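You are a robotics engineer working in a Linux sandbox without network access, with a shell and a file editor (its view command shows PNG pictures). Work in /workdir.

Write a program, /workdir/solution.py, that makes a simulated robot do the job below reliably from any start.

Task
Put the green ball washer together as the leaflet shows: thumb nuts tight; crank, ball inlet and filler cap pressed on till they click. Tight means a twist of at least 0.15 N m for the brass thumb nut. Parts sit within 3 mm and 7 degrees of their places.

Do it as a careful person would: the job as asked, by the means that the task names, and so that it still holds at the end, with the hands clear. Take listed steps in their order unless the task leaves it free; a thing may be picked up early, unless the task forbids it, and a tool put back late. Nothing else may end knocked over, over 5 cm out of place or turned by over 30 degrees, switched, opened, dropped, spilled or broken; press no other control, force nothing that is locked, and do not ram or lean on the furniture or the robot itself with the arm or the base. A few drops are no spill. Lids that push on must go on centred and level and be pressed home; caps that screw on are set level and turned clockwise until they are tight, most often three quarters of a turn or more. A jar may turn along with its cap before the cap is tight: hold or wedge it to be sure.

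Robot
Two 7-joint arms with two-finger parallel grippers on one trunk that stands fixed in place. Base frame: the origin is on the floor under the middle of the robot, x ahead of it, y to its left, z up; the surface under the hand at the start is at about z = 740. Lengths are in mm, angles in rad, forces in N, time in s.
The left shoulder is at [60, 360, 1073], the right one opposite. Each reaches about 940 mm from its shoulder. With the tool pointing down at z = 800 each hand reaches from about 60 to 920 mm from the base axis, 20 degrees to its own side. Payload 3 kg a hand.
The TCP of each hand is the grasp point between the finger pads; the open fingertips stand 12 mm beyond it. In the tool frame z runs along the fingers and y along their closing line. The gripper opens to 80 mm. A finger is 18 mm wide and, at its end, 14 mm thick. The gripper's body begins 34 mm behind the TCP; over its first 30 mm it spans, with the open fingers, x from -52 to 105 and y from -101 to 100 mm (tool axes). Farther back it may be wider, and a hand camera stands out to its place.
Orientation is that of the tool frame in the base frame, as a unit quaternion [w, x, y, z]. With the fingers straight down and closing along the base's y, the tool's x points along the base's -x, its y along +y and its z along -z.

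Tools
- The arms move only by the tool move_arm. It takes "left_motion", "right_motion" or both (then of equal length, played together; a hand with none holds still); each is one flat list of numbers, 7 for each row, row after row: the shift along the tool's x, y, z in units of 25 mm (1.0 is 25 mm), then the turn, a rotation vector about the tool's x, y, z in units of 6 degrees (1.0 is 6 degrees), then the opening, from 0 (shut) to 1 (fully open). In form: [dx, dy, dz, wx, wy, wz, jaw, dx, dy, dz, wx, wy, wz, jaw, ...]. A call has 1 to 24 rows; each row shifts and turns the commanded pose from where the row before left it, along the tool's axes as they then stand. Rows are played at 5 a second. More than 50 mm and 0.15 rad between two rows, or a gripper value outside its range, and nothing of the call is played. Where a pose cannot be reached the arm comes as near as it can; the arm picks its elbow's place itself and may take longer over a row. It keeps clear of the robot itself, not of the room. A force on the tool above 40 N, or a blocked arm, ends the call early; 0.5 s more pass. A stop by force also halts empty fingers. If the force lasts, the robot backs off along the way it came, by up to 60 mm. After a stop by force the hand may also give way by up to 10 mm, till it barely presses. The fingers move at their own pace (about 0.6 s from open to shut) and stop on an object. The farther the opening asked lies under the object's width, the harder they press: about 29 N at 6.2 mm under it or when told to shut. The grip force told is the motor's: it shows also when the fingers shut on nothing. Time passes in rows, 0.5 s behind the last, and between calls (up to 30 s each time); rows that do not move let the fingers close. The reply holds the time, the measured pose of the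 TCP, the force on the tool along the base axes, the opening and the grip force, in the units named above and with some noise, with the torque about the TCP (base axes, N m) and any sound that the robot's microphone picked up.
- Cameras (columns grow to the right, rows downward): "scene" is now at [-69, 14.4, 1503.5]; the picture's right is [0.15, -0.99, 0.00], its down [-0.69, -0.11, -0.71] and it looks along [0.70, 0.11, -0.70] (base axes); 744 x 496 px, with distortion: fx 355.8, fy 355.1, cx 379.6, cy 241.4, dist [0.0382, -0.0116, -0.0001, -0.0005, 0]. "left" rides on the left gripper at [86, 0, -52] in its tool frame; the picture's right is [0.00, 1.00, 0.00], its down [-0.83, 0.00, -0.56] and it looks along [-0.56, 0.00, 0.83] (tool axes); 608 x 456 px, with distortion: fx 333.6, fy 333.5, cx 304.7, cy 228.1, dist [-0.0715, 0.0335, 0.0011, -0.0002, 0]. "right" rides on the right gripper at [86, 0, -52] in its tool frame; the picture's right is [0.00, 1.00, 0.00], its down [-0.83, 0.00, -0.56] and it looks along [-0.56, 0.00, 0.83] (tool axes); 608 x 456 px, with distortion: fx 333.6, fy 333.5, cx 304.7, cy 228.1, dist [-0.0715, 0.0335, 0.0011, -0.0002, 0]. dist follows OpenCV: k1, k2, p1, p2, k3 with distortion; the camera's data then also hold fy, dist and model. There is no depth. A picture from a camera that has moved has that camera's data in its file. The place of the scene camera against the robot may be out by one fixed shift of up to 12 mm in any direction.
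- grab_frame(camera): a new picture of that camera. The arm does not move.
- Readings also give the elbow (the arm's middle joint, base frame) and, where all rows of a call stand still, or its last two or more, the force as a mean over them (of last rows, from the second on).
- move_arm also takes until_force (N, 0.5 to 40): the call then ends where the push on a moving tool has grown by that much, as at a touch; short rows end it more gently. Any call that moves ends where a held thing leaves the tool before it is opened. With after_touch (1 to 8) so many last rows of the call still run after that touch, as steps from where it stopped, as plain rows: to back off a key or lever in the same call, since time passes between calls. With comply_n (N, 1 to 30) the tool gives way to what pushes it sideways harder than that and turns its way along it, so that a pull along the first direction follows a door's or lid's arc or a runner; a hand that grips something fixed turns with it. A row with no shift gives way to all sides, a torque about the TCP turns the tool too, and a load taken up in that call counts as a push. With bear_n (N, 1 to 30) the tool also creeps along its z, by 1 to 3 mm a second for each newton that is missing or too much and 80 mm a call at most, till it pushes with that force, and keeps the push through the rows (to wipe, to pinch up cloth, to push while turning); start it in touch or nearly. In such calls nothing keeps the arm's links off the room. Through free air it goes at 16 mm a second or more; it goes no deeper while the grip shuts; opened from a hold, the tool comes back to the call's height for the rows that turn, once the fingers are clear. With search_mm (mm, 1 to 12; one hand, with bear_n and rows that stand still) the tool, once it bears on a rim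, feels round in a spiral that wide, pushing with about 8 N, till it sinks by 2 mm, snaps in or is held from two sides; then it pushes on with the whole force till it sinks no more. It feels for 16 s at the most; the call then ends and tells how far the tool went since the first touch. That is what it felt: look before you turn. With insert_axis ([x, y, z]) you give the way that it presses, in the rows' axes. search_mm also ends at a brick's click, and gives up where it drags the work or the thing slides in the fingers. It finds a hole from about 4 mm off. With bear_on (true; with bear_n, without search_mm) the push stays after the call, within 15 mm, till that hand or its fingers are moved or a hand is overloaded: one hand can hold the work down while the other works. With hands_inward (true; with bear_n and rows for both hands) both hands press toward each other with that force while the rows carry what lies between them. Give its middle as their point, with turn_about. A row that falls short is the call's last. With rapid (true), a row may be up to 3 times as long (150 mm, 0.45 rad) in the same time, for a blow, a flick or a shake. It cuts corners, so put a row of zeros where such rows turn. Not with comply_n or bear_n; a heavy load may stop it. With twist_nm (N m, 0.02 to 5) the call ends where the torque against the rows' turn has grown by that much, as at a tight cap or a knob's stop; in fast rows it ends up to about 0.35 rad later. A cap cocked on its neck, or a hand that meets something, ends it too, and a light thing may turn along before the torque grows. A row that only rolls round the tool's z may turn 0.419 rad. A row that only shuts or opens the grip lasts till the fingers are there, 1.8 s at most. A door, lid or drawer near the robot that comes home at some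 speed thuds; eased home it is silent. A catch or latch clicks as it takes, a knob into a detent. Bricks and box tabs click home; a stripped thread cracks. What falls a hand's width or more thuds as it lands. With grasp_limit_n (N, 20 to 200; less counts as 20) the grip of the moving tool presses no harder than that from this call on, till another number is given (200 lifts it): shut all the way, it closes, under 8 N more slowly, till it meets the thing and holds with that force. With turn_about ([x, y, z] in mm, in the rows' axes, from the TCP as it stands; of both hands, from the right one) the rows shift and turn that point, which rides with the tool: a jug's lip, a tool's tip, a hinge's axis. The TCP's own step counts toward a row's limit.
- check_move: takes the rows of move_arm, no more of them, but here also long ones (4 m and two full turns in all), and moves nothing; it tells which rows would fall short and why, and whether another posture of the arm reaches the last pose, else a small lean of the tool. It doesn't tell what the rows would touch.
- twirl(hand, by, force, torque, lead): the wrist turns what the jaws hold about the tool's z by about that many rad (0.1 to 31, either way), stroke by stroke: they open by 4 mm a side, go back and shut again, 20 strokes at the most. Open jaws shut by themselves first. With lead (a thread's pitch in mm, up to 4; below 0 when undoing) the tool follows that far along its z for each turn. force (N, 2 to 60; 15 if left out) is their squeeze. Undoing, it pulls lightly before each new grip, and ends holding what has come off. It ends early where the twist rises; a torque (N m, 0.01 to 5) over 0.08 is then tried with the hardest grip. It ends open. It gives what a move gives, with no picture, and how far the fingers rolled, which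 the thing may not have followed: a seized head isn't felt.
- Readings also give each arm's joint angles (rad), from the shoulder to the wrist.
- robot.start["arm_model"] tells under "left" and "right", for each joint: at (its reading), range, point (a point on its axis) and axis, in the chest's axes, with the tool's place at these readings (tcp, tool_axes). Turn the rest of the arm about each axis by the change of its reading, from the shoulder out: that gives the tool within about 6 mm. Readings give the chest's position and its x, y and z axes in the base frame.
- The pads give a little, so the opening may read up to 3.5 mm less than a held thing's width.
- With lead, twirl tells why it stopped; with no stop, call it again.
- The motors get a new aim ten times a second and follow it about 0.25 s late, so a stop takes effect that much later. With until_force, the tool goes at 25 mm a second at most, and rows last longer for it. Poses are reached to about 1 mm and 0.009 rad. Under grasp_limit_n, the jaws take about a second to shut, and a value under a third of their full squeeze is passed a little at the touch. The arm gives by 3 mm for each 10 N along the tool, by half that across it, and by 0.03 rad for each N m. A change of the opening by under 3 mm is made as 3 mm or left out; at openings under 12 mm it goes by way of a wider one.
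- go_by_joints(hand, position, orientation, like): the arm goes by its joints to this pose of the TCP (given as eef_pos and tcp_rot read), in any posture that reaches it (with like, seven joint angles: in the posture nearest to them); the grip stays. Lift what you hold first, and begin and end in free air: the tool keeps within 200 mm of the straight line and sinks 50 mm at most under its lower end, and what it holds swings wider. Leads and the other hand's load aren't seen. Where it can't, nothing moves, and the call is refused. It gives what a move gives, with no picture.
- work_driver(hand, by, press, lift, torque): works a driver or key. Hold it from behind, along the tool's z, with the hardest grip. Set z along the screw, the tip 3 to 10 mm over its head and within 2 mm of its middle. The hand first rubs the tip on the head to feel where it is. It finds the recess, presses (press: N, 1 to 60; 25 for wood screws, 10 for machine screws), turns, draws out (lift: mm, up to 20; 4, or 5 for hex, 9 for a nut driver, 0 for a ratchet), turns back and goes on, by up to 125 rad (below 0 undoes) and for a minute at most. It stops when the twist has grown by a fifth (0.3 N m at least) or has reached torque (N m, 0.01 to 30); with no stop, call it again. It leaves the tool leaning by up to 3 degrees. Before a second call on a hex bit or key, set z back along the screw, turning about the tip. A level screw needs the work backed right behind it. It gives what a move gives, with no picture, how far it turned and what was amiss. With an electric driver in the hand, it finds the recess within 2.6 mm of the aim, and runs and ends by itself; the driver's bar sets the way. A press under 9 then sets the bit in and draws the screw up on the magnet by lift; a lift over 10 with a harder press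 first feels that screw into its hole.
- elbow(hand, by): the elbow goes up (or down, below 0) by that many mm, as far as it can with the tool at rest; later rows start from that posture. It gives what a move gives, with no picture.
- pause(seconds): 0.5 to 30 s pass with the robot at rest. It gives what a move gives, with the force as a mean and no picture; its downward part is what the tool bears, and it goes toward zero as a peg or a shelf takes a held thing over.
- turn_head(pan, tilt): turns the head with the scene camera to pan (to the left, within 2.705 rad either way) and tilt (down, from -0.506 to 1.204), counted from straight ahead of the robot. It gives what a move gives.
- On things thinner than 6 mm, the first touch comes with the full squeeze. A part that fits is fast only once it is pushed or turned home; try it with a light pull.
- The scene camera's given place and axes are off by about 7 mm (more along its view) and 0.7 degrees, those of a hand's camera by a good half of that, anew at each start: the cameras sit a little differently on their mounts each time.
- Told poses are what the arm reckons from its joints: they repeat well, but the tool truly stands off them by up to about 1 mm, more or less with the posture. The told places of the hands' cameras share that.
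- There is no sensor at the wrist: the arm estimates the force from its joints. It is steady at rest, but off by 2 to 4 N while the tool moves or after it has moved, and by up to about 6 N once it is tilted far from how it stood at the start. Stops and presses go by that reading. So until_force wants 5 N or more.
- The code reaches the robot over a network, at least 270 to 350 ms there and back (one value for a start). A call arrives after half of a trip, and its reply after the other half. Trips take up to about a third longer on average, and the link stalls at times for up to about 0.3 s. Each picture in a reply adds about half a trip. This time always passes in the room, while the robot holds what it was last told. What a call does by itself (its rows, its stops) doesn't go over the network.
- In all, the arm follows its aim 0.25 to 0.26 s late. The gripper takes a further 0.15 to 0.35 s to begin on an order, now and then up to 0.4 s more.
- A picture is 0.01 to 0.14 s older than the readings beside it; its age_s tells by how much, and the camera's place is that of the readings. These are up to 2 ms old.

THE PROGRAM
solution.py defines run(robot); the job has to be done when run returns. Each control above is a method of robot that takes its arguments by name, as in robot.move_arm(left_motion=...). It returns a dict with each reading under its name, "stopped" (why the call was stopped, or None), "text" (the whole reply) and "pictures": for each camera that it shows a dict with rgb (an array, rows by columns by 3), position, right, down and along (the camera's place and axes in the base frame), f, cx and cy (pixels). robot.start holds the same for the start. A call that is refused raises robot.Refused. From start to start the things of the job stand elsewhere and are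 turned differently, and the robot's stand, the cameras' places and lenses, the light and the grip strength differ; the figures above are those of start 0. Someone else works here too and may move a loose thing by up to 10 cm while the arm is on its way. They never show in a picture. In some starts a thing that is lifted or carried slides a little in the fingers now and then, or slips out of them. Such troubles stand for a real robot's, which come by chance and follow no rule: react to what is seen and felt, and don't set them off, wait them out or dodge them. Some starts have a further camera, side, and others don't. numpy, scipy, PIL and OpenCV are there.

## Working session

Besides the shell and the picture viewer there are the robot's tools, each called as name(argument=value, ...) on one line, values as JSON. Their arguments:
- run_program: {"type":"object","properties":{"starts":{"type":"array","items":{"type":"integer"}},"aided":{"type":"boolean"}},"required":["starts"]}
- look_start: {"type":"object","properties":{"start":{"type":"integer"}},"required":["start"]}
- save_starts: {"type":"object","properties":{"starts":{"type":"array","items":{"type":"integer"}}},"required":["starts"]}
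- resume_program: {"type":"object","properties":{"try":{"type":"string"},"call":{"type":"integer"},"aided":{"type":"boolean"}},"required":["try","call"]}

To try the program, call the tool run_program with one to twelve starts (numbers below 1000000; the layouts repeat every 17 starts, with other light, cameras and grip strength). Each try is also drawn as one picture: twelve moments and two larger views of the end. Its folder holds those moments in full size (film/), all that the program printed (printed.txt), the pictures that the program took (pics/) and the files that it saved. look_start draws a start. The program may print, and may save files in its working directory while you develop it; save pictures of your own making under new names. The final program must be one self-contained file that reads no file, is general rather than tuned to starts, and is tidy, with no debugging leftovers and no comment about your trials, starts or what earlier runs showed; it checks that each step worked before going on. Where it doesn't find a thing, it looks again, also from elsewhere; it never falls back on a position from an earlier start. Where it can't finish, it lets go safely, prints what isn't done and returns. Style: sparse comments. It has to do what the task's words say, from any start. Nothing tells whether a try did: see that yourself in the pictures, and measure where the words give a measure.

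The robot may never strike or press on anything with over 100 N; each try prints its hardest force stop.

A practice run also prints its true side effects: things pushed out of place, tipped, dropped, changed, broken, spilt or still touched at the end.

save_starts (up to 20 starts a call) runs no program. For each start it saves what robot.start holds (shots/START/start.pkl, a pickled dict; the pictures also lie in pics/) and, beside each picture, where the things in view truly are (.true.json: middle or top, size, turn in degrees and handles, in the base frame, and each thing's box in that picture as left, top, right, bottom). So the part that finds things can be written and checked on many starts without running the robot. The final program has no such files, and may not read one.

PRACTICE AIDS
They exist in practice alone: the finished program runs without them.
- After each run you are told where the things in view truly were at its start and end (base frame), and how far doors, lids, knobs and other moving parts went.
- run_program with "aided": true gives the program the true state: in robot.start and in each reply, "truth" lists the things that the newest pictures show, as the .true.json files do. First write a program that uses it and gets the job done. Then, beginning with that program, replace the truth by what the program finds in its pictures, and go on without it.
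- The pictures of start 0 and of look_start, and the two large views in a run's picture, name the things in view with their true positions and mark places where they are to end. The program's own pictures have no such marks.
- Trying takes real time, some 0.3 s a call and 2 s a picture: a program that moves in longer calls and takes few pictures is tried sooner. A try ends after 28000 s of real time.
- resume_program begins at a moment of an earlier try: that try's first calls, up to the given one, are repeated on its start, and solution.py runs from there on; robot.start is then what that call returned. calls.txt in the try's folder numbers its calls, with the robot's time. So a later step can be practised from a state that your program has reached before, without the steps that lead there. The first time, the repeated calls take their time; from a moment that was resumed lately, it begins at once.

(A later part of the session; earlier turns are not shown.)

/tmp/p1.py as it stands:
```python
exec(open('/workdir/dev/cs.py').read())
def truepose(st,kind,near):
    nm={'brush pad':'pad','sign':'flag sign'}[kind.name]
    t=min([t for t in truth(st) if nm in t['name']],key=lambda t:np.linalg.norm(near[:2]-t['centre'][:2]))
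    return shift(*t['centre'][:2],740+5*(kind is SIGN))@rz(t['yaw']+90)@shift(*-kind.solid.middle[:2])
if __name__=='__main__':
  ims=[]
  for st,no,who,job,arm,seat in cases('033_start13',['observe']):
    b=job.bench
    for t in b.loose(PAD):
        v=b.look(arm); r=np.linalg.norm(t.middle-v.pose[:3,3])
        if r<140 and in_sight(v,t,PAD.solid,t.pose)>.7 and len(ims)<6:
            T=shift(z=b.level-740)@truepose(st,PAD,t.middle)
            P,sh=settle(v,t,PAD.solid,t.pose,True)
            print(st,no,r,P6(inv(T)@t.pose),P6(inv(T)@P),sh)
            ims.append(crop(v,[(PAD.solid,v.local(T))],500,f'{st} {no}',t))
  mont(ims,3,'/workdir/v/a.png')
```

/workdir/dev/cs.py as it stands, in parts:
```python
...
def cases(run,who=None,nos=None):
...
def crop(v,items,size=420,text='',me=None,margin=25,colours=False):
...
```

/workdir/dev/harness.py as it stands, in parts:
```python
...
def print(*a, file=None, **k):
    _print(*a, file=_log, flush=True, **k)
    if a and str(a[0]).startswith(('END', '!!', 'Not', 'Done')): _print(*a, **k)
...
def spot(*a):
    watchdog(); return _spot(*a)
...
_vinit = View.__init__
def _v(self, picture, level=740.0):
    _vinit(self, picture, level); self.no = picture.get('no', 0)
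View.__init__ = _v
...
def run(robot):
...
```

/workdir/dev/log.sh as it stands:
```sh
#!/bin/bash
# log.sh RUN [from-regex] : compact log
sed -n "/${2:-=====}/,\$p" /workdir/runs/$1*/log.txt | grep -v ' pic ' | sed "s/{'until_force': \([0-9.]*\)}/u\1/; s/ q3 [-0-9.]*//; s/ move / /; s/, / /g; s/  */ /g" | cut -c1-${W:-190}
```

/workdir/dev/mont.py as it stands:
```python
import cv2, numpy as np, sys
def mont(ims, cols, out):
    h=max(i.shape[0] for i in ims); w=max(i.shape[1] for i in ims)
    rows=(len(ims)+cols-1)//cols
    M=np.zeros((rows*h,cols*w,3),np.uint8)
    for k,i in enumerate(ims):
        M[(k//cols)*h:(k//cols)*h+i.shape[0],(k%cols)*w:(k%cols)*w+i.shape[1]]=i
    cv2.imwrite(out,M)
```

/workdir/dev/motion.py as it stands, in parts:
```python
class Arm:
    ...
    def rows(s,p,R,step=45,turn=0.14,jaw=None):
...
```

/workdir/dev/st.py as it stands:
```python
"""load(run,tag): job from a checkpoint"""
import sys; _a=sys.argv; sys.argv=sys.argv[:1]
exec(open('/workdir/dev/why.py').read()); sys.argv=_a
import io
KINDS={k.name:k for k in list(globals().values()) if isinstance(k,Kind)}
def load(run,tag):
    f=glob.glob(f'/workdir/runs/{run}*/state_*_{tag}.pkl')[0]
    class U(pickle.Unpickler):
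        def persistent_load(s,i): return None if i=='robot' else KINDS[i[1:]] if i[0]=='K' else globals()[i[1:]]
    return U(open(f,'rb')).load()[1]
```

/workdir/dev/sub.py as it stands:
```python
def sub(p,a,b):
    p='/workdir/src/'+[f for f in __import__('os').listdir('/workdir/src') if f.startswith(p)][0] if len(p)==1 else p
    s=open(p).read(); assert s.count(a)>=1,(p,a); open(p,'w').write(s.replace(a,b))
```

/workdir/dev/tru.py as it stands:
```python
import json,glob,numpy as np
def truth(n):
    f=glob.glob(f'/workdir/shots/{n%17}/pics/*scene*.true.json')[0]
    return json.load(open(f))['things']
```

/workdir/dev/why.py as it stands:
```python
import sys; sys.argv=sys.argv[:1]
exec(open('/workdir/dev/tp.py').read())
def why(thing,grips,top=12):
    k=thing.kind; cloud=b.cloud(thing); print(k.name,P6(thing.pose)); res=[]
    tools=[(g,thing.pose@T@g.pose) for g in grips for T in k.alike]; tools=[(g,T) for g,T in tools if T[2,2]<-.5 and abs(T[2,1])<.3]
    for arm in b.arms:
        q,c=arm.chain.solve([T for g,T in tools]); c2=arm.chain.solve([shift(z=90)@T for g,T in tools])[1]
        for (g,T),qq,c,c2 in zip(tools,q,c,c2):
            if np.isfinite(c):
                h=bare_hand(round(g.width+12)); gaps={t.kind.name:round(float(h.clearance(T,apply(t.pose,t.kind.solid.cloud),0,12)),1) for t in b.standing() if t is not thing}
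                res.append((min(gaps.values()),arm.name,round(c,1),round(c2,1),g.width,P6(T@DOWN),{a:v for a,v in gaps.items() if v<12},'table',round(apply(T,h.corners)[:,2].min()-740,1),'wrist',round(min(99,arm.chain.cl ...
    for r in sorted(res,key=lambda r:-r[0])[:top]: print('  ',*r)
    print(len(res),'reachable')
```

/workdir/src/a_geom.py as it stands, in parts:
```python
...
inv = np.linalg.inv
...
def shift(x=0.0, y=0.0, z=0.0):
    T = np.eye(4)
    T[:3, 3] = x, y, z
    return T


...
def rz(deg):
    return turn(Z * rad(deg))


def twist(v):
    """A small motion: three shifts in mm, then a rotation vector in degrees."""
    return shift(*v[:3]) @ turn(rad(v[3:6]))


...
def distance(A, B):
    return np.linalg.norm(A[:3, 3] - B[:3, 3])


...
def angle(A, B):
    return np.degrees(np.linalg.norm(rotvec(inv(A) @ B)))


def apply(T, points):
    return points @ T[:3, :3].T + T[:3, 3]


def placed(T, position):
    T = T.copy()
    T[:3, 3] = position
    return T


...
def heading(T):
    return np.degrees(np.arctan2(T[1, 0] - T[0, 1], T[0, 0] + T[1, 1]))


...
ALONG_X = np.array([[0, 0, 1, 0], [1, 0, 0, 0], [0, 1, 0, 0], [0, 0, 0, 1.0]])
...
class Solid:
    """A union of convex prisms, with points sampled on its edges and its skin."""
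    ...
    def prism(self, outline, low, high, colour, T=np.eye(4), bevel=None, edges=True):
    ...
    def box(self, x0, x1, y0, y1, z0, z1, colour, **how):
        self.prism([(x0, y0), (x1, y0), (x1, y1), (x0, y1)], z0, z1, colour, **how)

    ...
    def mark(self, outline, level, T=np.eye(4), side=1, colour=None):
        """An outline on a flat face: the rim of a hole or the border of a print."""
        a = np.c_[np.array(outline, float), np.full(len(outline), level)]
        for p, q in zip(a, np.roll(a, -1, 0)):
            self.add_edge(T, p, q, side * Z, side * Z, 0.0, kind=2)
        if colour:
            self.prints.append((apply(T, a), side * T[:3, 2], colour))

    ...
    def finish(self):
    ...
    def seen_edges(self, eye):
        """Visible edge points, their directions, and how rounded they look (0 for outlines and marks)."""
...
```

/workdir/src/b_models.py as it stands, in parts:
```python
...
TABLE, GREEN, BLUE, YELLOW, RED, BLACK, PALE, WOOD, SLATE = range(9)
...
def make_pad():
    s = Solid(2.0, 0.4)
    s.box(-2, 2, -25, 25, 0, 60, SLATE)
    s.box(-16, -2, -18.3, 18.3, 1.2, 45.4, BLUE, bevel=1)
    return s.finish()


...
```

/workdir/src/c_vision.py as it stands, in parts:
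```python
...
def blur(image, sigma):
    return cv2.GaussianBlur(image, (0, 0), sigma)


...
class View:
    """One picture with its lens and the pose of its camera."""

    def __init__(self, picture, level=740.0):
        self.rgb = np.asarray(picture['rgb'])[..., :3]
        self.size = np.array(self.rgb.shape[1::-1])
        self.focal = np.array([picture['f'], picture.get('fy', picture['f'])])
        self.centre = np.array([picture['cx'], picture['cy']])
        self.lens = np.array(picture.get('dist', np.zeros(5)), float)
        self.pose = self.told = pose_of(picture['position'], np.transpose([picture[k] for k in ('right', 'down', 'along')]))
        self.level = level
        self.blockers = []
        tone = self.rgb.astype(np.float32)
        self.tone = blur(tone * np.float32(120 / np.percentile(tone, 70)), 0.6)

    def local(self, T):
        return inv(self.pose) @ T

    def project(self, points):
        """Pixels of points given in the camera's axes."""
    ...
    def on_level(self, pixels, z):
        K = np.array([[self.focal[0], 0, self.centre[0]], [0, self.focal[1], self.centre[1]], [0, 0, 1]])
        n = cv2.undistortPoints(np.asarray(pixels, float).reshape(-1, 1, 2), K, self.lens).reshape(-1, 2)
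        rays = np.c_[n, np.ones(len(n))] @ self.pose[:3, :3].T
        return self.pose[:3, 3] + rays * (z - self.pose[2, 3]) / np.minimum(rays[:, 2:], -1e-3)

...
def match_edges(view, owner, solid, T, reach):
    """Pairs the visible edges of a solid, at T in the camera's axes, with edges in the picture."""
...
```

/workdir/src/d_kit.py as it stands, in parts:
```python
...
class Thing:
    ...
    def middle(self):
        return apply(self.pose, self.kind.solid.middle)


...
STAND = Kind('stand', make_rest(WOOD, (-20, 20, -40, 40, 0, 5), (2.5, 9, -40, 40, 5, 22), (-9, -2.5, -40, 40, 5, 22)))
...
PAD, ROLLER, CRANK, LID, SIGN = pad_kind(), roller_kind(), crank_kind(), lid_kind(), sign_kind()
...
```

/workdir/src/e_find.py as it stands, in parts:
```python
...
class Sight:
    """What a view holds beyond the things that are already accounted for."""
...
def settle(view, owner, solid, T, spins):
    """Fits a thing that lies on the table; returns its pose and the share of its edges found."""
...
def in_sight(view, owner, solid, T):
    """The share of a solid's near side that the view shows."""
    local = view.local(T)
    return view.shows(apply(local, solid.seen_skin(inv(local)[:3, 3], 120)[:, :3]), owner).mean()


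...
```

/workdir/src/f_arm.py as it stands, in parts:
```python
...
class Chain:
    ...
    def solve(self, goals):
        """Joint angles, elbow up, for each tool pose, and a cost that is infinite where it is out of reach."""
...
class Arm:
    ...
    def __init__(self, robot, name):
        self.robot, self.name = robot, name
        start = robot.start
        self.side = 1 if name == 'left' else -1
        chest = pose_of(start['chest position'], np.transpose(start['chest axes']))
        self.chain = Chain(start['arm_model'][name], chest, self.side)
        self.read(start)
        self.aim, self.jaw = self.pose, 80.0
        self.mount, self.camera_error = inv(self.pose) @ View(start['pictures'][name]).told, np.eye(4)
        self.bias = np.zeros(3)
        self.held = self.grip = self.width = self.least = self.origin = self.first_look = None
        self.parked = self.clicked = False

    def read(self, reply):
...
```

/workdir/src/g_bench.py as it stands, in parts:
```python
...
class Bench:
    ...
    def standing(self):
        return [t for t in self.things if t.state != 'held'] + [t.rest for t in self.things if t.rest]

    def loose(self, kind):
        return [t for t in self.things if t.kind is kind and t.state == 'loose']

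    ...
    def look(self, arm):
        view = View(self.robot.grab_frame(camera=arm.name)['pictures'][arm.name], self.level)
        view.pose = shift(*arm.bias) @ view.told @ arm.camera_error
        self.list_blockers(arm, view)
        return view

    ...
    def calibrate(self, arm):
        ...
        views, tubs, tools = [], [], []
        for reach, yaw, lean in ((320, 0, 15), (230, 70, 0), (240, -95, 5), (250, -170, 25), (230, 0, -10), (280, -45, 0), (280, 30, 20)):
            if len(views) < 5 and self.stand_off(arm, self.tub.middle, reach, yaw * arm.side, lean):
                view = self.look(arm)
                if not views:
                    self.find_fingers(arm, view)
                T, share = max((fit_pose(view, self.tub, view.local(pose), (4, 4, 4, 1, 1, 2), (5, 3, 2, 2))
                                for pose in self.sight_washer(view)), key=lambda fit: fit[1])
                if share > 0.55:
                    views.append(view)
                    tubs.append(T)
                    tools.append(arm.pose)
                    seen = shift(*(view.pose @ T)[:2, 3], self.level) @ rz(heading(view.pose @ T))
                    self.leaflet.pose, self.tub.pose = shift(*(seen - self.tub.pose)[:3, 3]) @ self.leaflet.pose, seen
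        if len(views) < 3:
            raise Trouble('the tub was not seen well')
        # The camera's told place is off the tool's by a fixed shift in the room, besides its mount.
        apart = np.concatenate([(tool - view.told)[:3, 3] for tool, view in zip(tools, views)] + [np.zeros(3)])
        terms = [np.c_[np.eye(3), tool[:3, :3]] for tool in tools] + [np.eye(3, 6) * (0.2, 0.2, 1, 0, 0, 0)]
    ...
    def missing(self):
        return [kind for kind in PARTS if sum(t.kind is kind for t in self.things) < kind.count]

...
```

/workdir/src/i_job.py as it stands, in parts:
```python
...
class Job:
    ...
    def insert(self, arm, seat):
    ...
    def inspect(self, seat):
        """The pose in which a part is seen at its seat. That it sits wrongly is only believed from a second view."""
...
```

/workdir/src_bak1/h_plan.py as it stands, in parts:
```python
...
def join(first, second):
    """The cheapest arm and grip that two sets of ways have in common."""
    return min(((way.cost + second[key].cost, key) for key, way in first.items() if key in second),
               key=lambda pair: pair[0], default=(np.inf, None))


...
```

View /workdir/v/a.png

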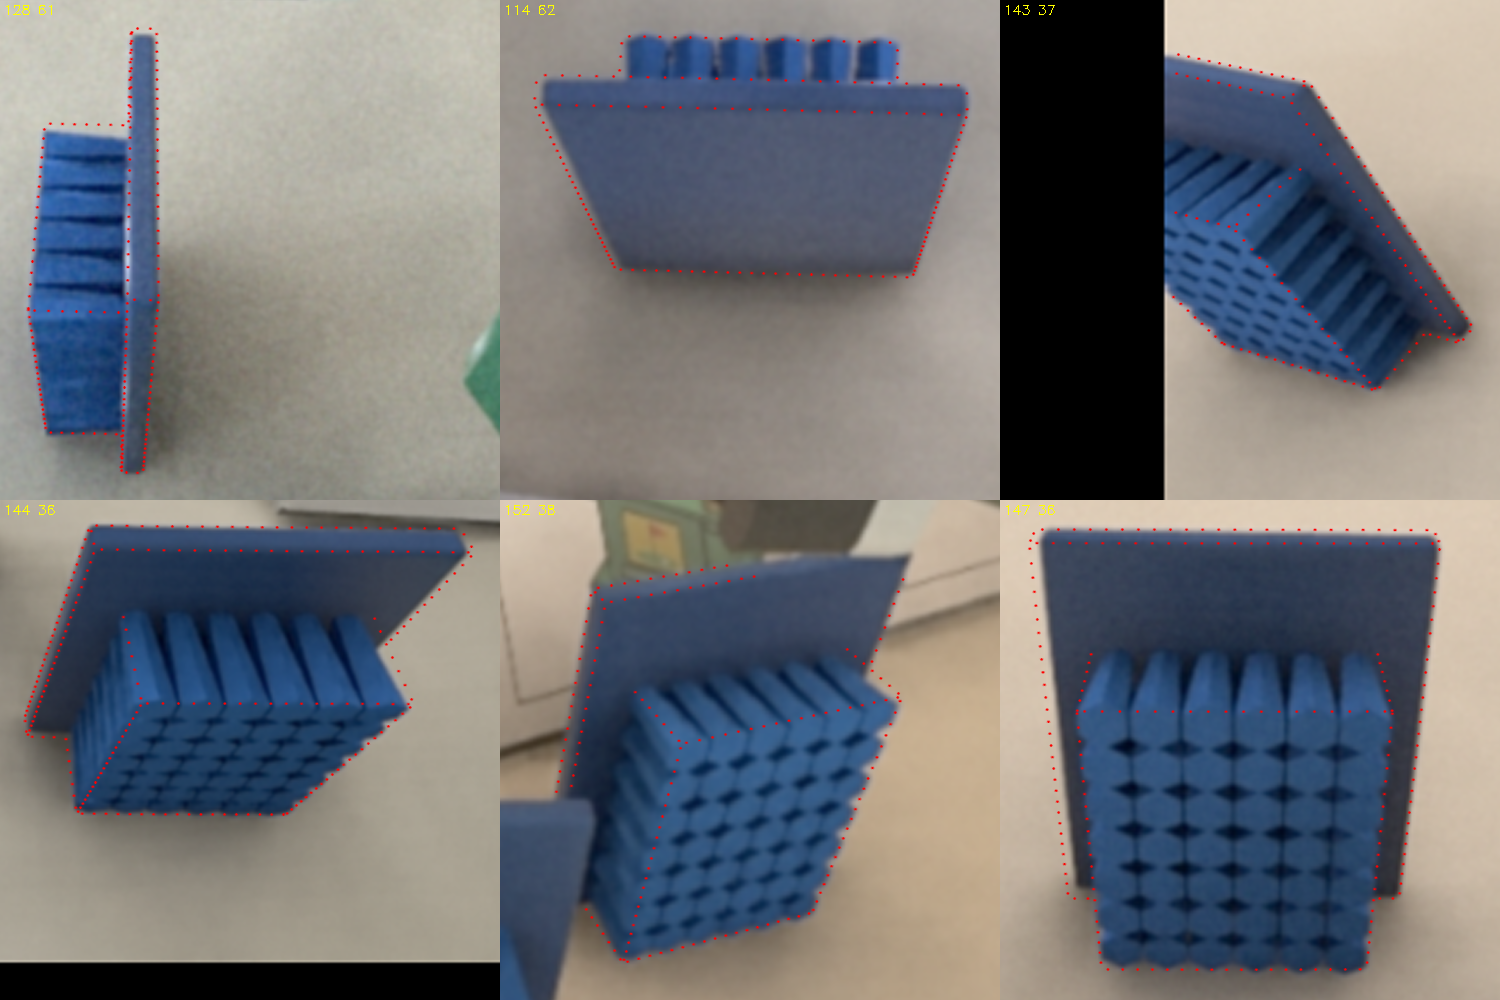

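```bash
cd /workdir; cat dev/dims.py | head -60; python3 - <<'E'
import sys; sys.path.insert(0,'/workdir/dev')
from tru import truth
for t in truth(0): print({k:v for k,v in t.items() if k in('name','size','centre','yaw')})
E
```

```text
import sys,glob,inspect,time; sys.path.insert(0,'/workdir/dev')
from mont import mont
import json
for f in ('a_geom','b_models','c_vision'): exec(open(f'/workdir/dev/src_old/{f}.py').read())
from scipy.spatial import cKDTree
np.set_printoptions(suppress=True,precision=2,linewidth=200)
CAL={0:{'right':np.array([-1.013,-0.718,-3.963,-.363,-.247,.222]),'left':np.array([2.135,-0.684,-1.02,-.547,.379,-.057])},
     7:{'right':np.array([2.489,-2.893,-4.444,-.103,-.548,.017]),'left':np.array([-4.301,1.965,2.829,-.197,-.336,.207])}}
def loadv(path,cal=True):
    p=json.load(open(path+'.json')); p['rgb']=cv2.imread(path+'.png')[...,::-1].copy(); v=View(p); v.name=path.split('/')[-1]
    v.hand=v.name.split('_')[1]
    if cal: v.pose=v.told@twist(CAL[int(path.split('_start')[1].split('/')[0])][v.hand])
    return v
def overlay(v,items,k=3,pad=15,size=None,reach=None):
    pts=[]
    for s,T in items:
        p,_,_,rim=s.seen_edges(inv(T)[:3,3]); q=apply(T,p); ok=v.shows(q); pts.append(v.project(q[ok]))
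    uv=np.concatenate(pts)
    if len(uv)==0: return np.zeros((50,50,3),np.uint8)
    lo=uv.min(0)-pad; hi=uv.max(0)+pad
    if size: k=size/(hi-lo).max()
    M=np.array([[-k,0,hi[0]*k],[0,-k,hi[1]*k]])
    im=cv2.warpAffine(np.clip(255*(np.clip(v.tone,0,999)/190)**.7,0,255).astype(np.uint8)[...,::-1],M,tuple(((hi-lo)*k).astype(int)),flags=cv2.INTER_CUBIC)
    for p in uv: cv2.circle(im,tuple(np.round((hi-p)*k*16).astype(int)),14,(0,0,255),-1,cv2.LINE_AA,4)
    cv2.putText(im,getattr(v,'name',''),(3,14),0,.5,(0,255,255),1)
    return im
def fitdims(make,fixed,free,obs,reaches=(4,3,2.5,2,2,1.5),pslack=(0.7,0.7,0.7,.15,.15,.15),args=(),oslack=(3,3,.5,.01,.01,3)):
    """obs: list of (view, object index); fixed: list of object poses"""
    D={k:p.default for k,p in inspect.signature(make).parameters.items() if p.default is not inspect._empty}
    if isinstance(free,dict): D.update(free)
    free=list(free); poses=list(fixed); no=len(poses); xv=np.zeros((len(obs),6)); xo=np.zeros((no,6))
    for reach in reaches:
        S=make(*args,**D); Ss=[make(*args,**{**D,k:D[k]+0.02}) for k in free]
        nP=len(free)+6*no+6*len(obs); rows=[]; res=[]; W=[]
        for i,(v,o) in enumerate(obs):
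            def pose(a,b): return inv(v.pose@twist(a))@poses[o]@twist(b)
            T=pose(xv[i],xo[o]); P,uv,n,w=match_edges(v,S,T,reach)
            if len(P)==0: continue
            f=lambda T,P:((v.project(apply(T,P))-uv)*n).sum(1)
            r=f(T,P); J=np.zeros((len(r),nP))
            for k,S2 in enumerate(Ss):
                P2=S2.seen_edges(inv(T)[:3,3])[0]; d,j=cKDTree(P2).query(P)
                J[:,k]=np.where(d<0.06,(f(T,P2[j])-r)/0.02,0)
            for k in range(6):
                e=np.eye(6)[k]*.01
                J[:,len(free)+6*o+k]=(f(pose(xv[i],xo[o]+e),P)-r)/.01
                J[:,len(free)+6*no+6*i+k]=(f(pose(xv[i]+e,xo[o]),P)-r)/.01
            rows.append(J); res.append(r); W.append(w)
        J=np.concatenate(rows); r=np.concatenate(res); W=np.concatenate(W)
        sl=np.r_[np.full(len(free),1.0),np.tile(oslack,no),np.tile(pslack,len(obs))]; x=np.r_[np.zeros(len(free)),xo.ravel(),xv.ravel()]; st=np.zeros(nP)
        for sc in (.8,.5,.3,.3):
            w=W/(1+((r+J@st)/(sc*reach))**2)**2; H=(J.T*w)@J+np.diag(sl**-2.)
            st=-np.linalg.solve(H,(J.T*w)@r+x/sl**2)
        for k,name in enumerate(free): D[name]=float(D[name]+st[k])
        for b in ('bev','bb','lb','hb','eb','sb'):
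            if b in D: D[b]=max(D[b],0.0)
        xo+=st[len(free):len(free)+6*no].reshape(-1,6); xv+=st[len(free)+6*no:].reshape(-1,6)
    sd=np.sqrt(np.diag(inv(H)))
    print(make.__name__,', '.join(f'{k}={D[k]:.2f}({sd[i]:.2f})' for i,k in enumerate(free)),'med',np.median(np.abs(r)[W>.5]).round(3))
    print(' obj',xo,'view sd',xv.std(0))
{'name': 'blue brush pad', 'centre': [805.0, 197.0, 770.0], 'size': [50.0, 18.0, 60.0], 'yaw': -88.0}
{'name': 'white lower bearing', 'centre': [603.0, -77.0, 748.0], 'size': [14.0, 34.0, 16.0], 'yaw': -86.0}
{'name': 'black upper bearing', 'centre': [662.0, -227.0, 756.0], 'size': [14.0, 34.0, 31.0], 'yaw': -66.0}
{'name': 'blue brush pad', 'centre': [902.0, 277.0, 770.0], 'size': [50.0, 18.0, 60.0], 'yaw': -55.0}
{'name': 'white lower bearing', 'centre': [785.0, -58.0, 748.0], 'size': [14.0, 34.0, 16.0], 'yaw': -89.0}
{'name': 'black upper bearing', 'centre': [825.0, -309.0, 756.0], 'size': [14.0, 34.0, 31.0], 'yaw': -58.0}
{'name': 'cream brush roller', 'centre': [805.0, -166.0, 772.0], 'size': [52.0, 52.0, 143.0], 'yaw': 13.0}
{'name': 'green washer lid', 'centre': [643.0, 258.0, 752.0], 'size': [148.0, 182.0, 25.0], 'yaw': -91.0}
{'name': 'white flag sign', 'centre': [799.0, 402.0, 780.0], 'size': [60.0, 4.0, 70.0], 'yaw': -87.0}
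{'name': 'red-handled crank', 'centre': [642.0, -143.0, 750.0], 'size': [62.0, 20.0, 55.0], 'yaw': -14.0}
{'name': 'brass thumb nut', 'centre': [541.0, -214.0, 746.0], 'size': [22.0, 22.0, 12.0], 'yaw': -89.0}
{'name': 'brass thumb nut', 'centre': [586.0, -249.0, 746.0], 'size': [22.0, 22.0, 12.0], 'yaw': -84.0}
{'name': 'brass thumb nut', 'centre': [563.0, -158.0, 746.0], 'size': [22.0, 22.0, 12.0], 'yaw': -107.0}
{'name': 'brass thumb nut', 'centre': [601.0, -208.0, 746.0], 'size': [22.0, 22.0, 12.0], 'yaw': -95.0}
{'name': 'yellow ball inlet', 'centre': [589.0, 419.0, 755.0], 'size': [58.0, 58.0, 31.0], 'yaw': -69.0}
{'name': 'blue filler cap', 'centre': [688.0, 404.0, 750.0], 'size': [30.0, 30.0, 20.0], 'yaw': -56.0}
```

```bash
cd /workdir; export OMP_NUM_THREADS=1 OPENBLAS_NUM_THREADS=1; cat > /tmp/p4.py <<'E'
exec(open('/tmp/p1.py').read().split("if __name__")[0])
import inspect
def collect(kind,most=230):
    obs=[]
    for st,no,who,job,arm,seat in cases('033_',['observe']):
        b=job.bench
        for t in b.loose(kind):
            v=b.look(arm); r=np.linalg.norm(t.middle-v.pose[:3,3])
            if r<most and in_sight(v,t,kind.solid,t.pose)>.7:
                T=shift(z=b.level-740)@truepose(st,kind,t.middle)
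                if distance(T,t.pose)<5 and angle(T,t.pose)<12: obs.append((st,no,v,t,placed(T,t.pose[:3,3]),T))
    return obs
def fitdims(make,free,obs,reaches=(4,3,2.5,2,2,1.5),sl=(1,1,.4,.1,.1,.6)):
    D={k:p.default for k,p in inspect.signature(make).parameters.items()}
    xv=np.zeros((len(obs),6))
    for reach in reaches:
        S=make(**D); Ss=[make(**{**D,k:D[k]+0.02}) for k in free]
        nP=len(free)+6*len(obs); rows=[]; res=[]; W=[]
        for i,(st,no,v,t,T0,_) in enumerate(obs):
            pose=lambda a: v.local(T0@twist(a))
            T=pose(xv[i]); P,uv,n,c,w=match_edges(v,t,S,T,reach)
            f=lambda T,P:((v.project(apply(T,P))-uv)*n).sum(1)
            r=f(T,P); J=np.zeros((len(r),nP))
            for k,S2 in enumerate(Ss):
                P2=S2.seen_edges(inv(T)[:3,3])[0]; d,j=cKDTree(P2).query(P)
                J[:,k]=np.where(d<0.06,(f(T,P2[j])-r)/0.02,0)
            for k in range(6): J[:,len(free)+6*i+k]=(f(pose(xv[i]+np.eye(6)[k]*.01),P)-r)/.01
            rows.append(J); res.append(r); W.append(w*c)
        J=np.concatenate(rows); r=np.concatenate(res); W=np.concatenate(W)
        s=np.r_[np.full(len(free),1.0),np.tile(sl,len(obs))]; x=np.r_[np.zeros(len(free)),xv.ravel()]; st=np.zeros(nP)
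        for sc in (.8,.5,.3,.3):
            w=W/(1+((r+J@st)/(sc*reach))**2)**2; H=(J.T*w)@J+np.diag(s**-2.)
            st=-np.linalg.solve(H,(J.T*w)@r+x/s**2)
        for k,name in enumerate(free): D[name]=float(D[name]+st[k])
        xv+=st[len(free):].reshape(-1,6)
    sd=np.sqrt(np.diag(inv(H)))
    np.set_printoptions(precision=2)
    print(', '.join(f'{k}={D[k]:.2f}({sd[i]:.2f})' for i,k in enumerate(free)),'med',np.median(np.abs(r)[W>.3]).round(3),'view mean',xv.mean(0),'sd',xv.std(0))
    return make(**D)
def test(S,obs):
    out=[]
    for st,no,v,t,T0,T in obs:
        row=[]
        for yaw in (0,-5,5):
            P,sh=settle(v,t,S,T0@rz(yaw),True); row+=[heading(inv(T)@P),sh]
        out.append(row)
    out=np.array(out); print('yaw rms',np.sqrt((out[:,::2]**2).mean()).round(2),'max',np.abs(out[:,::2]).max().round(1),'share',out[:,1::2].mean().round(2),out[:,1::2].min().round(2))
if __name__=='__main__':
    obs=collect(PAD); print(len(obs))
    def mk(hw=24.6,x0=-2,x1=2,H=60,tip=-16,thw=18.3,bhw=16.8,lo=1.2,hi=45.4,bev=.4,bb=1.):
        s=Solid(2.0,bev); s.box(x0,x1,-hw,hw,0,H,SLATE)
        s.prism([(tip,-thw),(x0,-bhw),(x0,bhw),(tip,thw)],lo,hi,BLUE,bevel=bb)
        return s.finish()
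    test(PAD.solid,obs)
    S=fitdims(mk,['hw','x0','x1','H','tip','thw','bhw','lo','hi','bev'],obs); test(S,obs)
    obs=collect(SIGN,300); print(len(obs))
    def ms(hw=30,h=2,H=70,a=3.5,az=44.4,b=-18.1,bz=54,cz=63.4,bev=.4):
        s=Solid(2.0,bev); s.box(-h,h,-hw,hw,0,H,PALE); s.mark([(a,az),(b,bz),(a,cz)],-h-.1,ALONG_X,side=-1,colour=RED); return s.finish()
    test(SIGN.solid,obs)
    S=fitdims(ms,['hw','h','H','a','az','b','bz','cz','bev'],obs); test(S,obs)
E
python3 /tmp/p4.py
```

```text
34
yaw rms 1.46 max 2.6 share 0.68 0.55
hw=24.76(0.04), x0=-1.32(0.19), x1=2.62(0.18), H=59.49(0.16), tip=-15.34(0.18), thw=18.53(0.03), bhw=17.18(0.08), lo=0.33(0.17), hi=44.12(0.16), bev=0.88(0.20) med 0.128 view mean [ 0.   -0.21 -0.01 -0.   -0.   -0.03] sd [0.38 0.57 0.16 0.01 0.01 0.25]
yaw rms 0.35 max 0.6 share 0.95 0.75
16
yaw rms 2.01 max 6.6 share 0.74 0.59
hw=29.72(0.10), h=1.95(0.06), H=69.92(0.24), a=3.53(0.06), az=44.55(0.29), b=-17.96(0.20), bz=54.06(0.26), cz=63.37(0.24), bev=0.83(0.33) med 0.127 view mean [ 0.33 -0.08  0.    0.    0.    0.07] sd [0.48 0.8  0.16 0.01 0.01 0.22]
yaw rms 0.4 max 1.0 share 0.92 0.74
```

```bash
cd /workdir; export OMP_NUM_THREADS=1 OPENBLAS_NUM_THREADS=1; cp -r src src_bak8; cat > /tmp/e.py <<'E'
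exec(open('/workdir/dev/sub.py').read())
sub('b',"""    s = Solid(2.0, 0.4)
    s.box(-2, 2, -25, 25, 0, 60, SLATE)
    s.box(-16, -2, -18.3, 18.3, 1.2, 45.4, BLUE, bevel=1)
""","""    s = Solid(2.0, 0.9)
    s.box(-2, 2, -24.75, 24.75, 0, 59.6, SLATE)
    s.prism([(-16, -18.5), (-2, -17.2), (-2, 17.2), (-16, 18.5)], 0.4, 44.2, BLUE)
""")
sub('b',"""    s = Solid(2.0, 0.4)
    s.box(-2, 2, -30, 30, 0, 70, PALE)
    s.mark([(3.5, 44.4), (-18.1, 54), (3.5, 63.4)]""","""    s = Solid(2.0, 0.85)
    s.box(-2, 2, -29.7, 29.7, 0, 69.9, PALE)
    s.mark([(3.5, 44.5), (-18, 54), (3.5, 63.4)]""")
E
python3 /tmp/e.py; cat > /tmp/s1.py <<'E'
exec(open('/tmp/p1.py').read().split("if __name__")[0])
ims=[]
for st,no,who,job,arm,seat in cases('033_start132',['observe']):
    b=job.bench; v=b.look(arm)
    T=shift(z=b.level-740)@truepose(st,SIGN,np.zeros(3))
    if in_sight(v,None,SIGN.solid,T)>.7 and len(ims)<12:
        r=np.linalg.norm(T[:3,3]-v.pose[:3,3])
        it=[(SIGN.solid,v.local(T)),(STAND.solid,v.local(T@shift(z=-5)))]
        try:
          ims+=[crop(v,it[:1],300,f'{st} {no} {r:.0f}',None,margin=45),crop(v,it[:1],300,'',None,margin=45,colours=True)]
        except Exception as e: print(e)
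mont(ims,4,'/workdir/v/a.png')
E
python3 /tmp/s1.py
```

```text
(no output)
```

View /workdir/v/a.png

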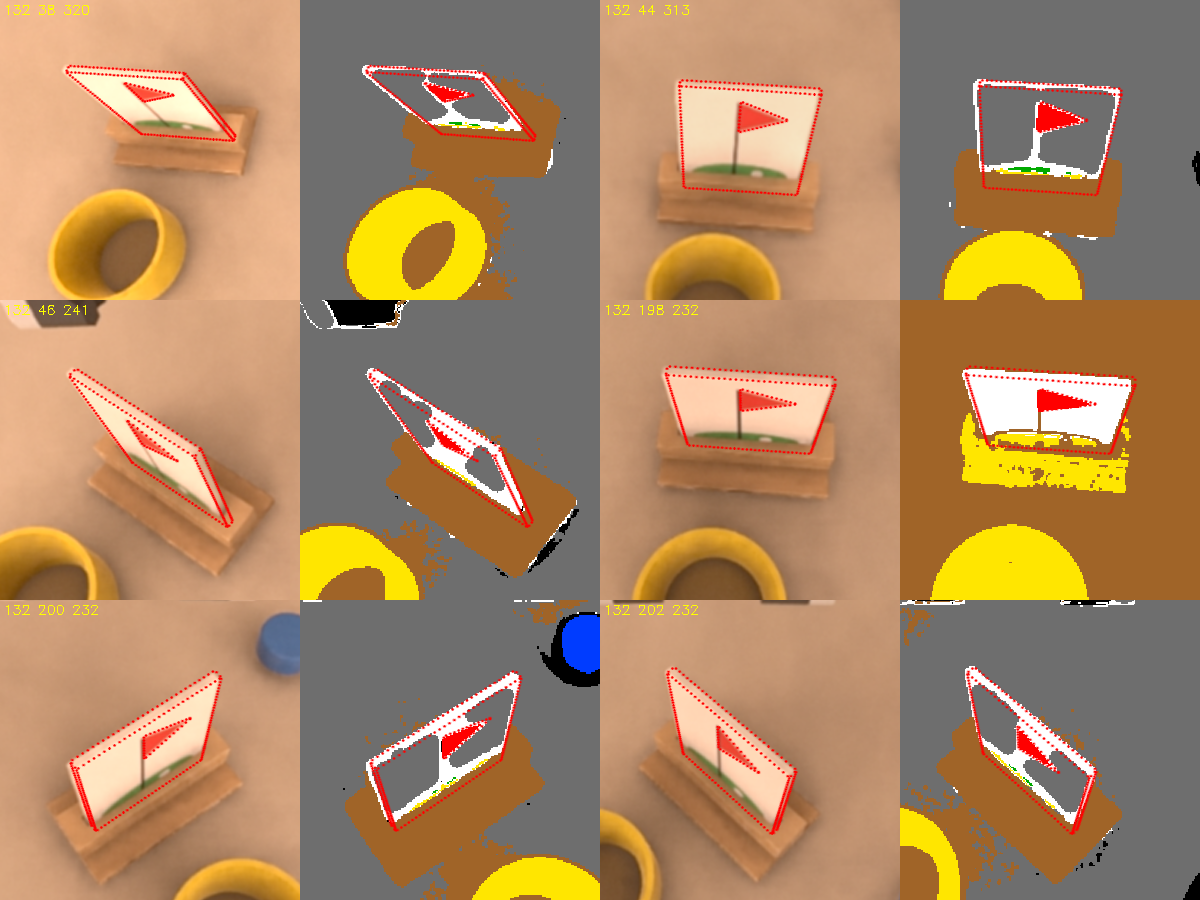

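```bash
cd /workdir; export OMP_NUM_THREADS=1 OPENBLAS_NUM_THREADS=1; cat > /tmp/s2.py <<'E'
exec(open('/workdir/dev/st.py').read())
import collections
np.set_printoptions(precision=2)
def tab(view):
    log = np.log(blur(view.tone, 0.7) + 8)
    look = np.dstack([log[..., 0] - log[..., 1], log[..., 2] - log[..., 1], log.mean(2)])
    coarse = cv2.resize(look, None, fx=0.125, fy=0.125, interpolation=cv2.INTER_AREA)
    grid = np.mgrid[:coarse.shape[0], :coarse.shape[1]][::-1].reshape(2, -1).T * 8 + 3.5
    ground = view.on_level(grid, 740).reshape(coarse.shape)
    bare = (np.abs(ground[..., 0] - 700) < 200) & (np.abs(ground[..., 1] - 80) < 520)&(coarse[...,0]>-.2)&(coarse[...,2]>4.2)&(coarse[...,1]<.25)
    return np.median(coarse[bare],0) if bare.mean()>.35 else None
for d in sorted(glob.glob('/workdir/runs/03[0-3]*')):
    r=collections.defaultdict(list)
    fs=sorted(glob.glob(d+'/pics/*.png'))
    for f in fs[:3]+fs[3::3][:14]:
        p=json.load(open(f[:-4]+'.json')); p['rgb']=cv2.imread(f)[...,::-1].copy(); t=tab(View(p))
        cam=[c for c in ('left','right','scene','side') if c in f.split('/')[-1]][0]
        if t is not None or cam=='scene': r[cam].append(t if t is not None else np.zeros(3))
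    print(d.split('/')[-1],' '.join(f'{c[0]} {np.median(v,0)[:2]}±{np.ptp(v,axis=0)[:2].max()/2:.2f}' for c,v in sorted(r.items()) if c in('left','right')))
E
python3 /tmp/s2.py
```

```text
030_start107 
031_start115 
031_start117 
031_start118 
031_start119 
031_start120 
031_start121 
031_start122 
031_start123 
031_start124 
031_start125 
031_start126 
031_start127 
032_start113 
032_start114 
032_start116 
032_start128 
032_start129 
032_start132 
032_start134 
032_start135 
032_start136 
032_start137 
032_start139 
032_start141 
033_start114 l [ 0.07 -0.06]±0.01 r [-0.01 -0.02]±0.01
033_start128 l [ 0.   -0.08]±0.01 r [-0.02 -0.06]±0.00
033_start132 l [ 0.36 -0.34]±0.01 r [ 0.07 -0.17]±0.00
033_start137 l [ 0.07 -0.14]±0.00 r [ 0.05 -0.12]±0.00
033_start141 l [ 0.1  -0.12]±0.01 r [ 0.1  -0.13]±0.01
033_start142 l [ 0.04 -0.11]±0.01 r [ 0.07 -0.11]±0.01
033_start143 l [ 0.09 -0.13]±0.00 r [ 0.08 -0.14]±0.00
033_start144 l [ 0.05 -0.13]±0.00 r [ 0.04 -0.1 ]±0.00
033_start146 l [ 0.07 -0.13]±0.01 r [ 0.11 -0.14]±0.01
033_start147 l [ 0.11 -0.14]±0.00 r [ 0.06 -0.12]±0.00
033_start150 l [ 0.07 -0.18]±0.00 r [ 0.12 -0.22]±0.00
033_start152 l [ 0.16 -0.24]±0.01 r [ 0.13 -0.21]±0.00
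```

```bash
cd /workdir; export OMP_NUM_THREADS=1 OPENBLAS_NUM_THREADS=1; cat > /tmp/e.py <<'E'
exec(open('/workdir/dev/sub.py').read())
sub('c','''    """One picture with its lens and the pose of its camera."""

    def __init__(self, picture, level=740.0):''','''    """One picture with its lens, the pose of its camera and, once known, the table's hue in that camera."""

    def __init__(self, picture, level=740.0, hue=None):''')
sub('c','''        self.level = level
        self.blockers = []''','''        self.level, self.hue = level, hue
        self.blockers = []''')
sub('c','''        bare = (np.abs(ground[..., 0] - 700) < 200) & (np.abs(ground[..., 1] - 80) < 520)
        bare &= (np.abs(coarse[..., :2] - (0.04, -0.12)) < 0.22).all(2) & (coarse[..., 2] > 4.2)
        table = np.float32([0.06, -0.13, 4.8])
        for band in (1.0, 0.1, 0.05):
            bare &= (np.abs(coarse - table) < (band, band, 5 * band)).all(2)
''','''        bare = (np.abs(ground[..., 0] - 700) < 200) & (np.abs(ground[..., 1] - 80) < 520) & (coarse[..., 2] > 4.2)
        if self.hue is None:
            hues = coarse[bare & (coarse[..., 0] > -0.3), :2]
            self.hue = hues[cKDTree(hues).query_ball_point(hues, 0.03, return_length=True).argmax()]
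        table = np.float32([*self.hue, 4.8])
        for band, bright in ((0.08, 5), (0.08, 0.5), (0.05, 0.25)):
            bare &= (np.abs(coarse - table) < (band, band, bright)).all(2)
''')
sub('g',"['pictures'][arm.name], self.level)","['pictures'][arm.name], self.level, arm.hue)")
sub('g',"""                if share > 0.55:
                    views.append(view)""","""                if share > 0.55:
                    arm.hue = view.hue
                    views.append(view)""")
sub('f',"        self.bias = np.zeros(3)\n","        self.bias, self.hue = np.zeros(3), None\n")
E
python3 /tmp/e.py; sed -i 's/def _v(self, picture, level=740.0):/def _v(self, picture, *a):/; s/_vinit(self, picture, level); self.no/_vinit(self, picture, *a); self.no/' dev/harness.py
cat >> dev/cs.py <<'E'
_cases=cases; _HUE={}
def cases(run,who=None,nos=None):
    for c in _cases(run,who,nos):
        st,job=c[0],c[3]
        for arm in job.bench.arms:
            if not hasattr(arm,'hue'):
                if (st,arm.name) not in _HUE:
                    f=[f for f in sorted(glob.glob(f'/workdir/runs/{run[:3]}_start{st}/pics/*{arm.name}*.png')) if not f.split('/')[-1].startswith('000')][0]
                    p=json.load(open(f[:-4]+'.json')); p['rgb']=cv2.imread(f)[...,::-1].copy(); v=View(p); v.colours; _HUE[st,arm.name]=v.hue
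                arm.hue=_HUE[st,arm.name]
        yield c
E
cat > /tmp/s3.py <<'E'
exec(open('/tmp/p1.py').read().split("if __name__")[0])
np.set_printoptions(precision=2)
import collections
res=collections.defaultdict(list)
for st,no,who,job,arm,seat in cases('033_',['observe']):
    b=job.bench
    if any(t.kind is SIGN and t.state!='loose' for t in b.things): continue
    if st!=132 and no>130: continue
    b.things=[t for t in b.things if t.kind is not SIGN]
    v=b.look(arm); T=shift(z=b.level-740)@truepose(st,SIGN,np.zeros(3))
    sight=Sight(v,[t for t in b.standing() if t.kind is not STAND])
    vis=in_sight(v,None,SIGN.solid,T); r=np.linalg.norm(apply(T,SIGN.solid.middle)-v.pose[:3,3])
    ms=list(spot(sight,SIGN,SIGN.stands[0],b.level,b.on_table))
    good=[m for m in ms if np.linalg.norm(m.thing.middle-apply(T,SIGN.solid.middle))<6 and angle(m.thing.pose,T)%180<8 or np.linalg.norm(m.thing.middle-apply(T,SIGN.solid.middle))<6 and angle(m.thing.pose,T)>172]
    bad=[m for m in ms if m not in good]
    f=lambda ms: (lambda m:f'{m.colour:.2f}+{m.share:.2f}')(max(ms,key=lambda m:m.colour+m.share)) if ms else '-'
    if vis>.7 and r<420 or bad and max(m.colour+m.share for m in bad)>0.9: res[st].append(f'#{no} r{r:.0f} {f(good) if vis>.7 else "."}'+(f' BAD {f(bad)}' if bad and max(m.colour+m.share for m in bad)>0.9 else ''))
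for st,l in res.items(): print(st,_HUE[st,'left'],' | '.join(l))
E
python3 /tmp/s3.py
```

```text
114 [ 0.07 -0.06] #16 r710 . BAD 0.64+0.58 | #33 r368 0.78+0.76 | #35 r287 0.85+0.68 | #37 r259 . BAD 0.38+0.67 | #91 r640 - BAD 0.58+0.68
128 [ 0.01 -0.09] #16 r706 . BAD 0.57+0.70 | #33 r383 0.74+0.80 | #35 r200 . BAD 0.51+0.64 | #129 r529 . BAD 0.40+0.54
132 [ 0.36 -0.34] #17 r723 . BAD 0.51+0.54 | #36 r370 . BAD 0.58+0.73 | #38 r292 0.77+0.74 | #44 r286 0.80+0.77 | #46 r210 0.78+0.68 | #48 r346 . BAD 0.49+0.67 | #151 r672 . BAD 0.55+0.60 | #198 r200 0.82+0.82 | #200 r200 0.79+0.73 | #202 r200 0.82+0.77 | #204 r200 0.81+0.91
137 [ 0.08 -0.15] #17 r731 . BAD 0.49+0.47 | #34 r392 0.67+0.82 | #36 r306 0.79+0.79
141 [ 0.1  -0.12] #17 r639 . BAD 0.69+0.69 | #36 r333 0.78+0.77 | #38 r228 - BAD 0.47+0.87 | #59 r246 . BAD 0.38+0.85
142 [ 0.05 -0.12] #17 r693 . BAD 0.61+0.71 | #34 r436 . BAD 0.45+0.54 | #36 r326 0.78+0.77 | #38 r226 0.62+0.67 BAD 0.59+0.64 | #56 r199 . BAD 0.60+0.70
143 [ 0.09 -0.14] #16 r725 . BAD 0.52+0.63 | #33 r403 0.54+0.81 | #35 r311 0.67+0.79 | #55 r171 . BAD 0.37+0.67
144 [ 0.05 -0.13] #17 r702 . BAD 0.51+0.66 | #34 r372 0.52+0.78 | #36 r196 . BAD 0.37+0.59
146 [ 0.08 -0.14] #17 r711 . BAD 0.69+0.59 | #34 r371 . BAD 0.59+0.70 | #36 r290 0.79+0.81 | #38 r182 0.80+0.65
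147 [ 0.1  -0.14] #17 r715 . BAD 0.69+0.59 | #34 r385 0.70+0.74 BAD 0.56+0.62 | #36 r196 - BAD 0.28+0.68 | #87 r618 . BAD 0.38+0.56
150 [ 0.07 -0.19] #16 r687 . BAD 0.55+0.52 | #33 r342 0.68+0.66 BAD 0.60+0.57 | #35 r269 0.84+0.69 | #41 r274 0.82+0.80 | #43 r194 0.83+0.92 | #45 r319 0.69+0.81 | #71 r342 . BAD 0.54+0.38 | #123 r609 . BAD 0.57+0.53
152 [ 0.16 -0.24] #17 r685 . BAD 0.55+0.53 | #34 r356 0.72+0.74 | #36 r274 0.81+0.83
```

```bash
cd /workdir; export OMP_NUM_THREADS=1 OPENBLAS_NUM_THREADS=1; cat > /tmp/s4.py <<'E'
exec(open('/tmp/p1.py').read().split("if __name__")[0])
np.set_printoptions(precision=2)
ims=[]
for st,no,who,job,arm,seat in cases(sys.argv[1] if len(sys.argv)>1 else '033_',['observe']):
    b=job.bench
    v=b.look(arm)
    sight=Sight(v,b.standing())
    floors=[(b.level,b.on_table)]+[(t.pose[2,3]+5,b.on_lid) for t in b.standing() if t.kind is LID]
    ms=[m for stand in SIGN.stands[1:] for fl in floors for m in spot(sight,SIGN,stand,*fl)]
    if ms:
        m=max(ms,key=lambda m:m.colour+m.share); r=np.linalg.norm(m.thing.middle-v.pose[:3,3]); vis=in_sight(v,None,SIGN.solid,m.thing.pose)
        if m.colour+m.share>1.0 and r<420 and vis>.7:
            print(st,no,m.thing.middle.round(),f'{m.colour:.2f}+{m.share:.2f} r{r:.0f} vis {vis:.2f} missing',[k.name for k in b.missing()])
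            ims.append(crop(v,[(SIGN.solid,v.local(m.thing.pose))],300,f'{st} {no} {m.colour:.2f}+{m.share:.2f}',None,margin=45))
if ims: mont(ims[:20],5,'/workdir/v/a.png')
E
python3 /tmp/s4.py; W=170 dev/log.sh 033_start142 | sed -n '/far brush/,/near brush/p' | cut -c1-260
```

```text
132 44 [836. 436. 742.] 0.48+0.57 r341 vis 1.00 missing ['sign']
132 50 [ 458. -105.  742.] 0.60+0.62 r268 vis 0.80 missing ['sign']
132 59 [ 822. -574.  742.] 0.63+0.55 r413 vis 0.72 missing ['sign']
132 63 [456. 209. 742.] 0.61+0.68 r270 vis 0.80 missing ['sign']
132 151 [472. -26. 742.] 0.53+0.74 r194 vis 0.79 missing ['sign']
141 36 [973. 261. 742.] 0.56+0.56 r400 vis 1.00 missing ['sign']
146 36 [829. 445. 742.] 0.63+0.46 r344 vis 1.00 missing ['sign', 'brush pad']
150 47 [455.  -8. 743.] 0.61+0.66 r269 vis 0.76 missing ['lower bearing']
152 137 [807. 676. 743.] 0.49+0.65 r375 vis 0.78 missing []
===== far brush pad
PLAN far brush pad 0.4s cost 10.4 left w50 tool [855.2 194.9 800.1 | 0.0 -10.0 0.4] -> [801.4 49.5 838.6 | 0.0 -10.0 0.0]
 #37 100s l n7 [855.5 195.3 845.0] F[-0.7 1.5 1.1] o62.0 g0.2 
 spot brush pad [848.2 194.1 770.6] up [0 0 1] yaw 1 0.93+0.65 vis 1.00 range 141 
 observe 0.2s +brush pad 
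 #39 102s l n1 [855.4 194.4 845.0] F[-0.7 1.9 1.5] o62.0 g0.2 
 #40 105s l n9 [855.8 194.7 799.9] F[-1.3 1.0 1.5] o62.0 g0.0 u10 
 #41 107s l n1 [855.7 194.2 799.9] F[-0.4 0.8 1.2] o49.1 g37.0 
 fit brush pad [0.6 0.2 -0.0 | -0.1 -0.0 0.1] share 0.48 like 0.99
 #43 110s l n10 [855.6 194.4 870.3] F[-0.6 0.3 -1.2] o49.1 g36.6 
 fit brush pad [-0.0 0.0 -0.0 | -0.1 -0.1 0.1] share 0.50 like 0.99
 #45 115s l n14 [801.6 48.6 945.1] F[0.9 2.5 0.4] o49.1 g36.8 
 #46 117s l n8 [801.3 49.0 910.7] F[-0.3 2.5 1.9] o49.1 g36.8 u12.0 
 fit brush pad [-0.2 0.0 -0.0 | -0.1 -0.1 0.1] share 0.54 like 0.99
 washer [-0.26 0.14 0.01] [0.77]
 #48 119s l n2 [801.7 49.2 904.0] F[-0.4 1.6 2.1] o49.1 g37.0 
 #49 122s l n13 [801.5 49.1 872.6] F[-0.2 -0.1 1.3] o49.1 g36.9 u8 stopped in row 9 (left hand): TOUCH
 rise 18.0 left 34.2
 #50 126s l n3 [801.4 50.1 851.9] F[-0.5 1.5 2.1] o49.1 g37.3 {'bear_n': 8 'search_mm': 3 'insert_axis': [0.16883645863812732 -0.004251458435204194 0.9856349097590389]} t
 SEARCHED [-0.14 0.85 13.54]
 #51 128s l n3 [801.4 50.0 856.1] F[-1.1 2.3 -0.8] o49.1 g37.3 u8 
 #52 129s l n1 [801.4 50.0 856.2] F[-1.1 2.5 -0.4] o56.2 g0.1 
 #53 132s l n10 [801.3 49.9 925.6] F[-1.1 1.9 -1.1] o56.2 g0.0 
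 washer [ 0.09 -0.23 0.05] [0.78]
 seated 1.76 [0.3 0.5 0.9 | 0.1 -0.3 0.0] False [0.9 0.7 0.87 0.82]
===== near brush pad
```

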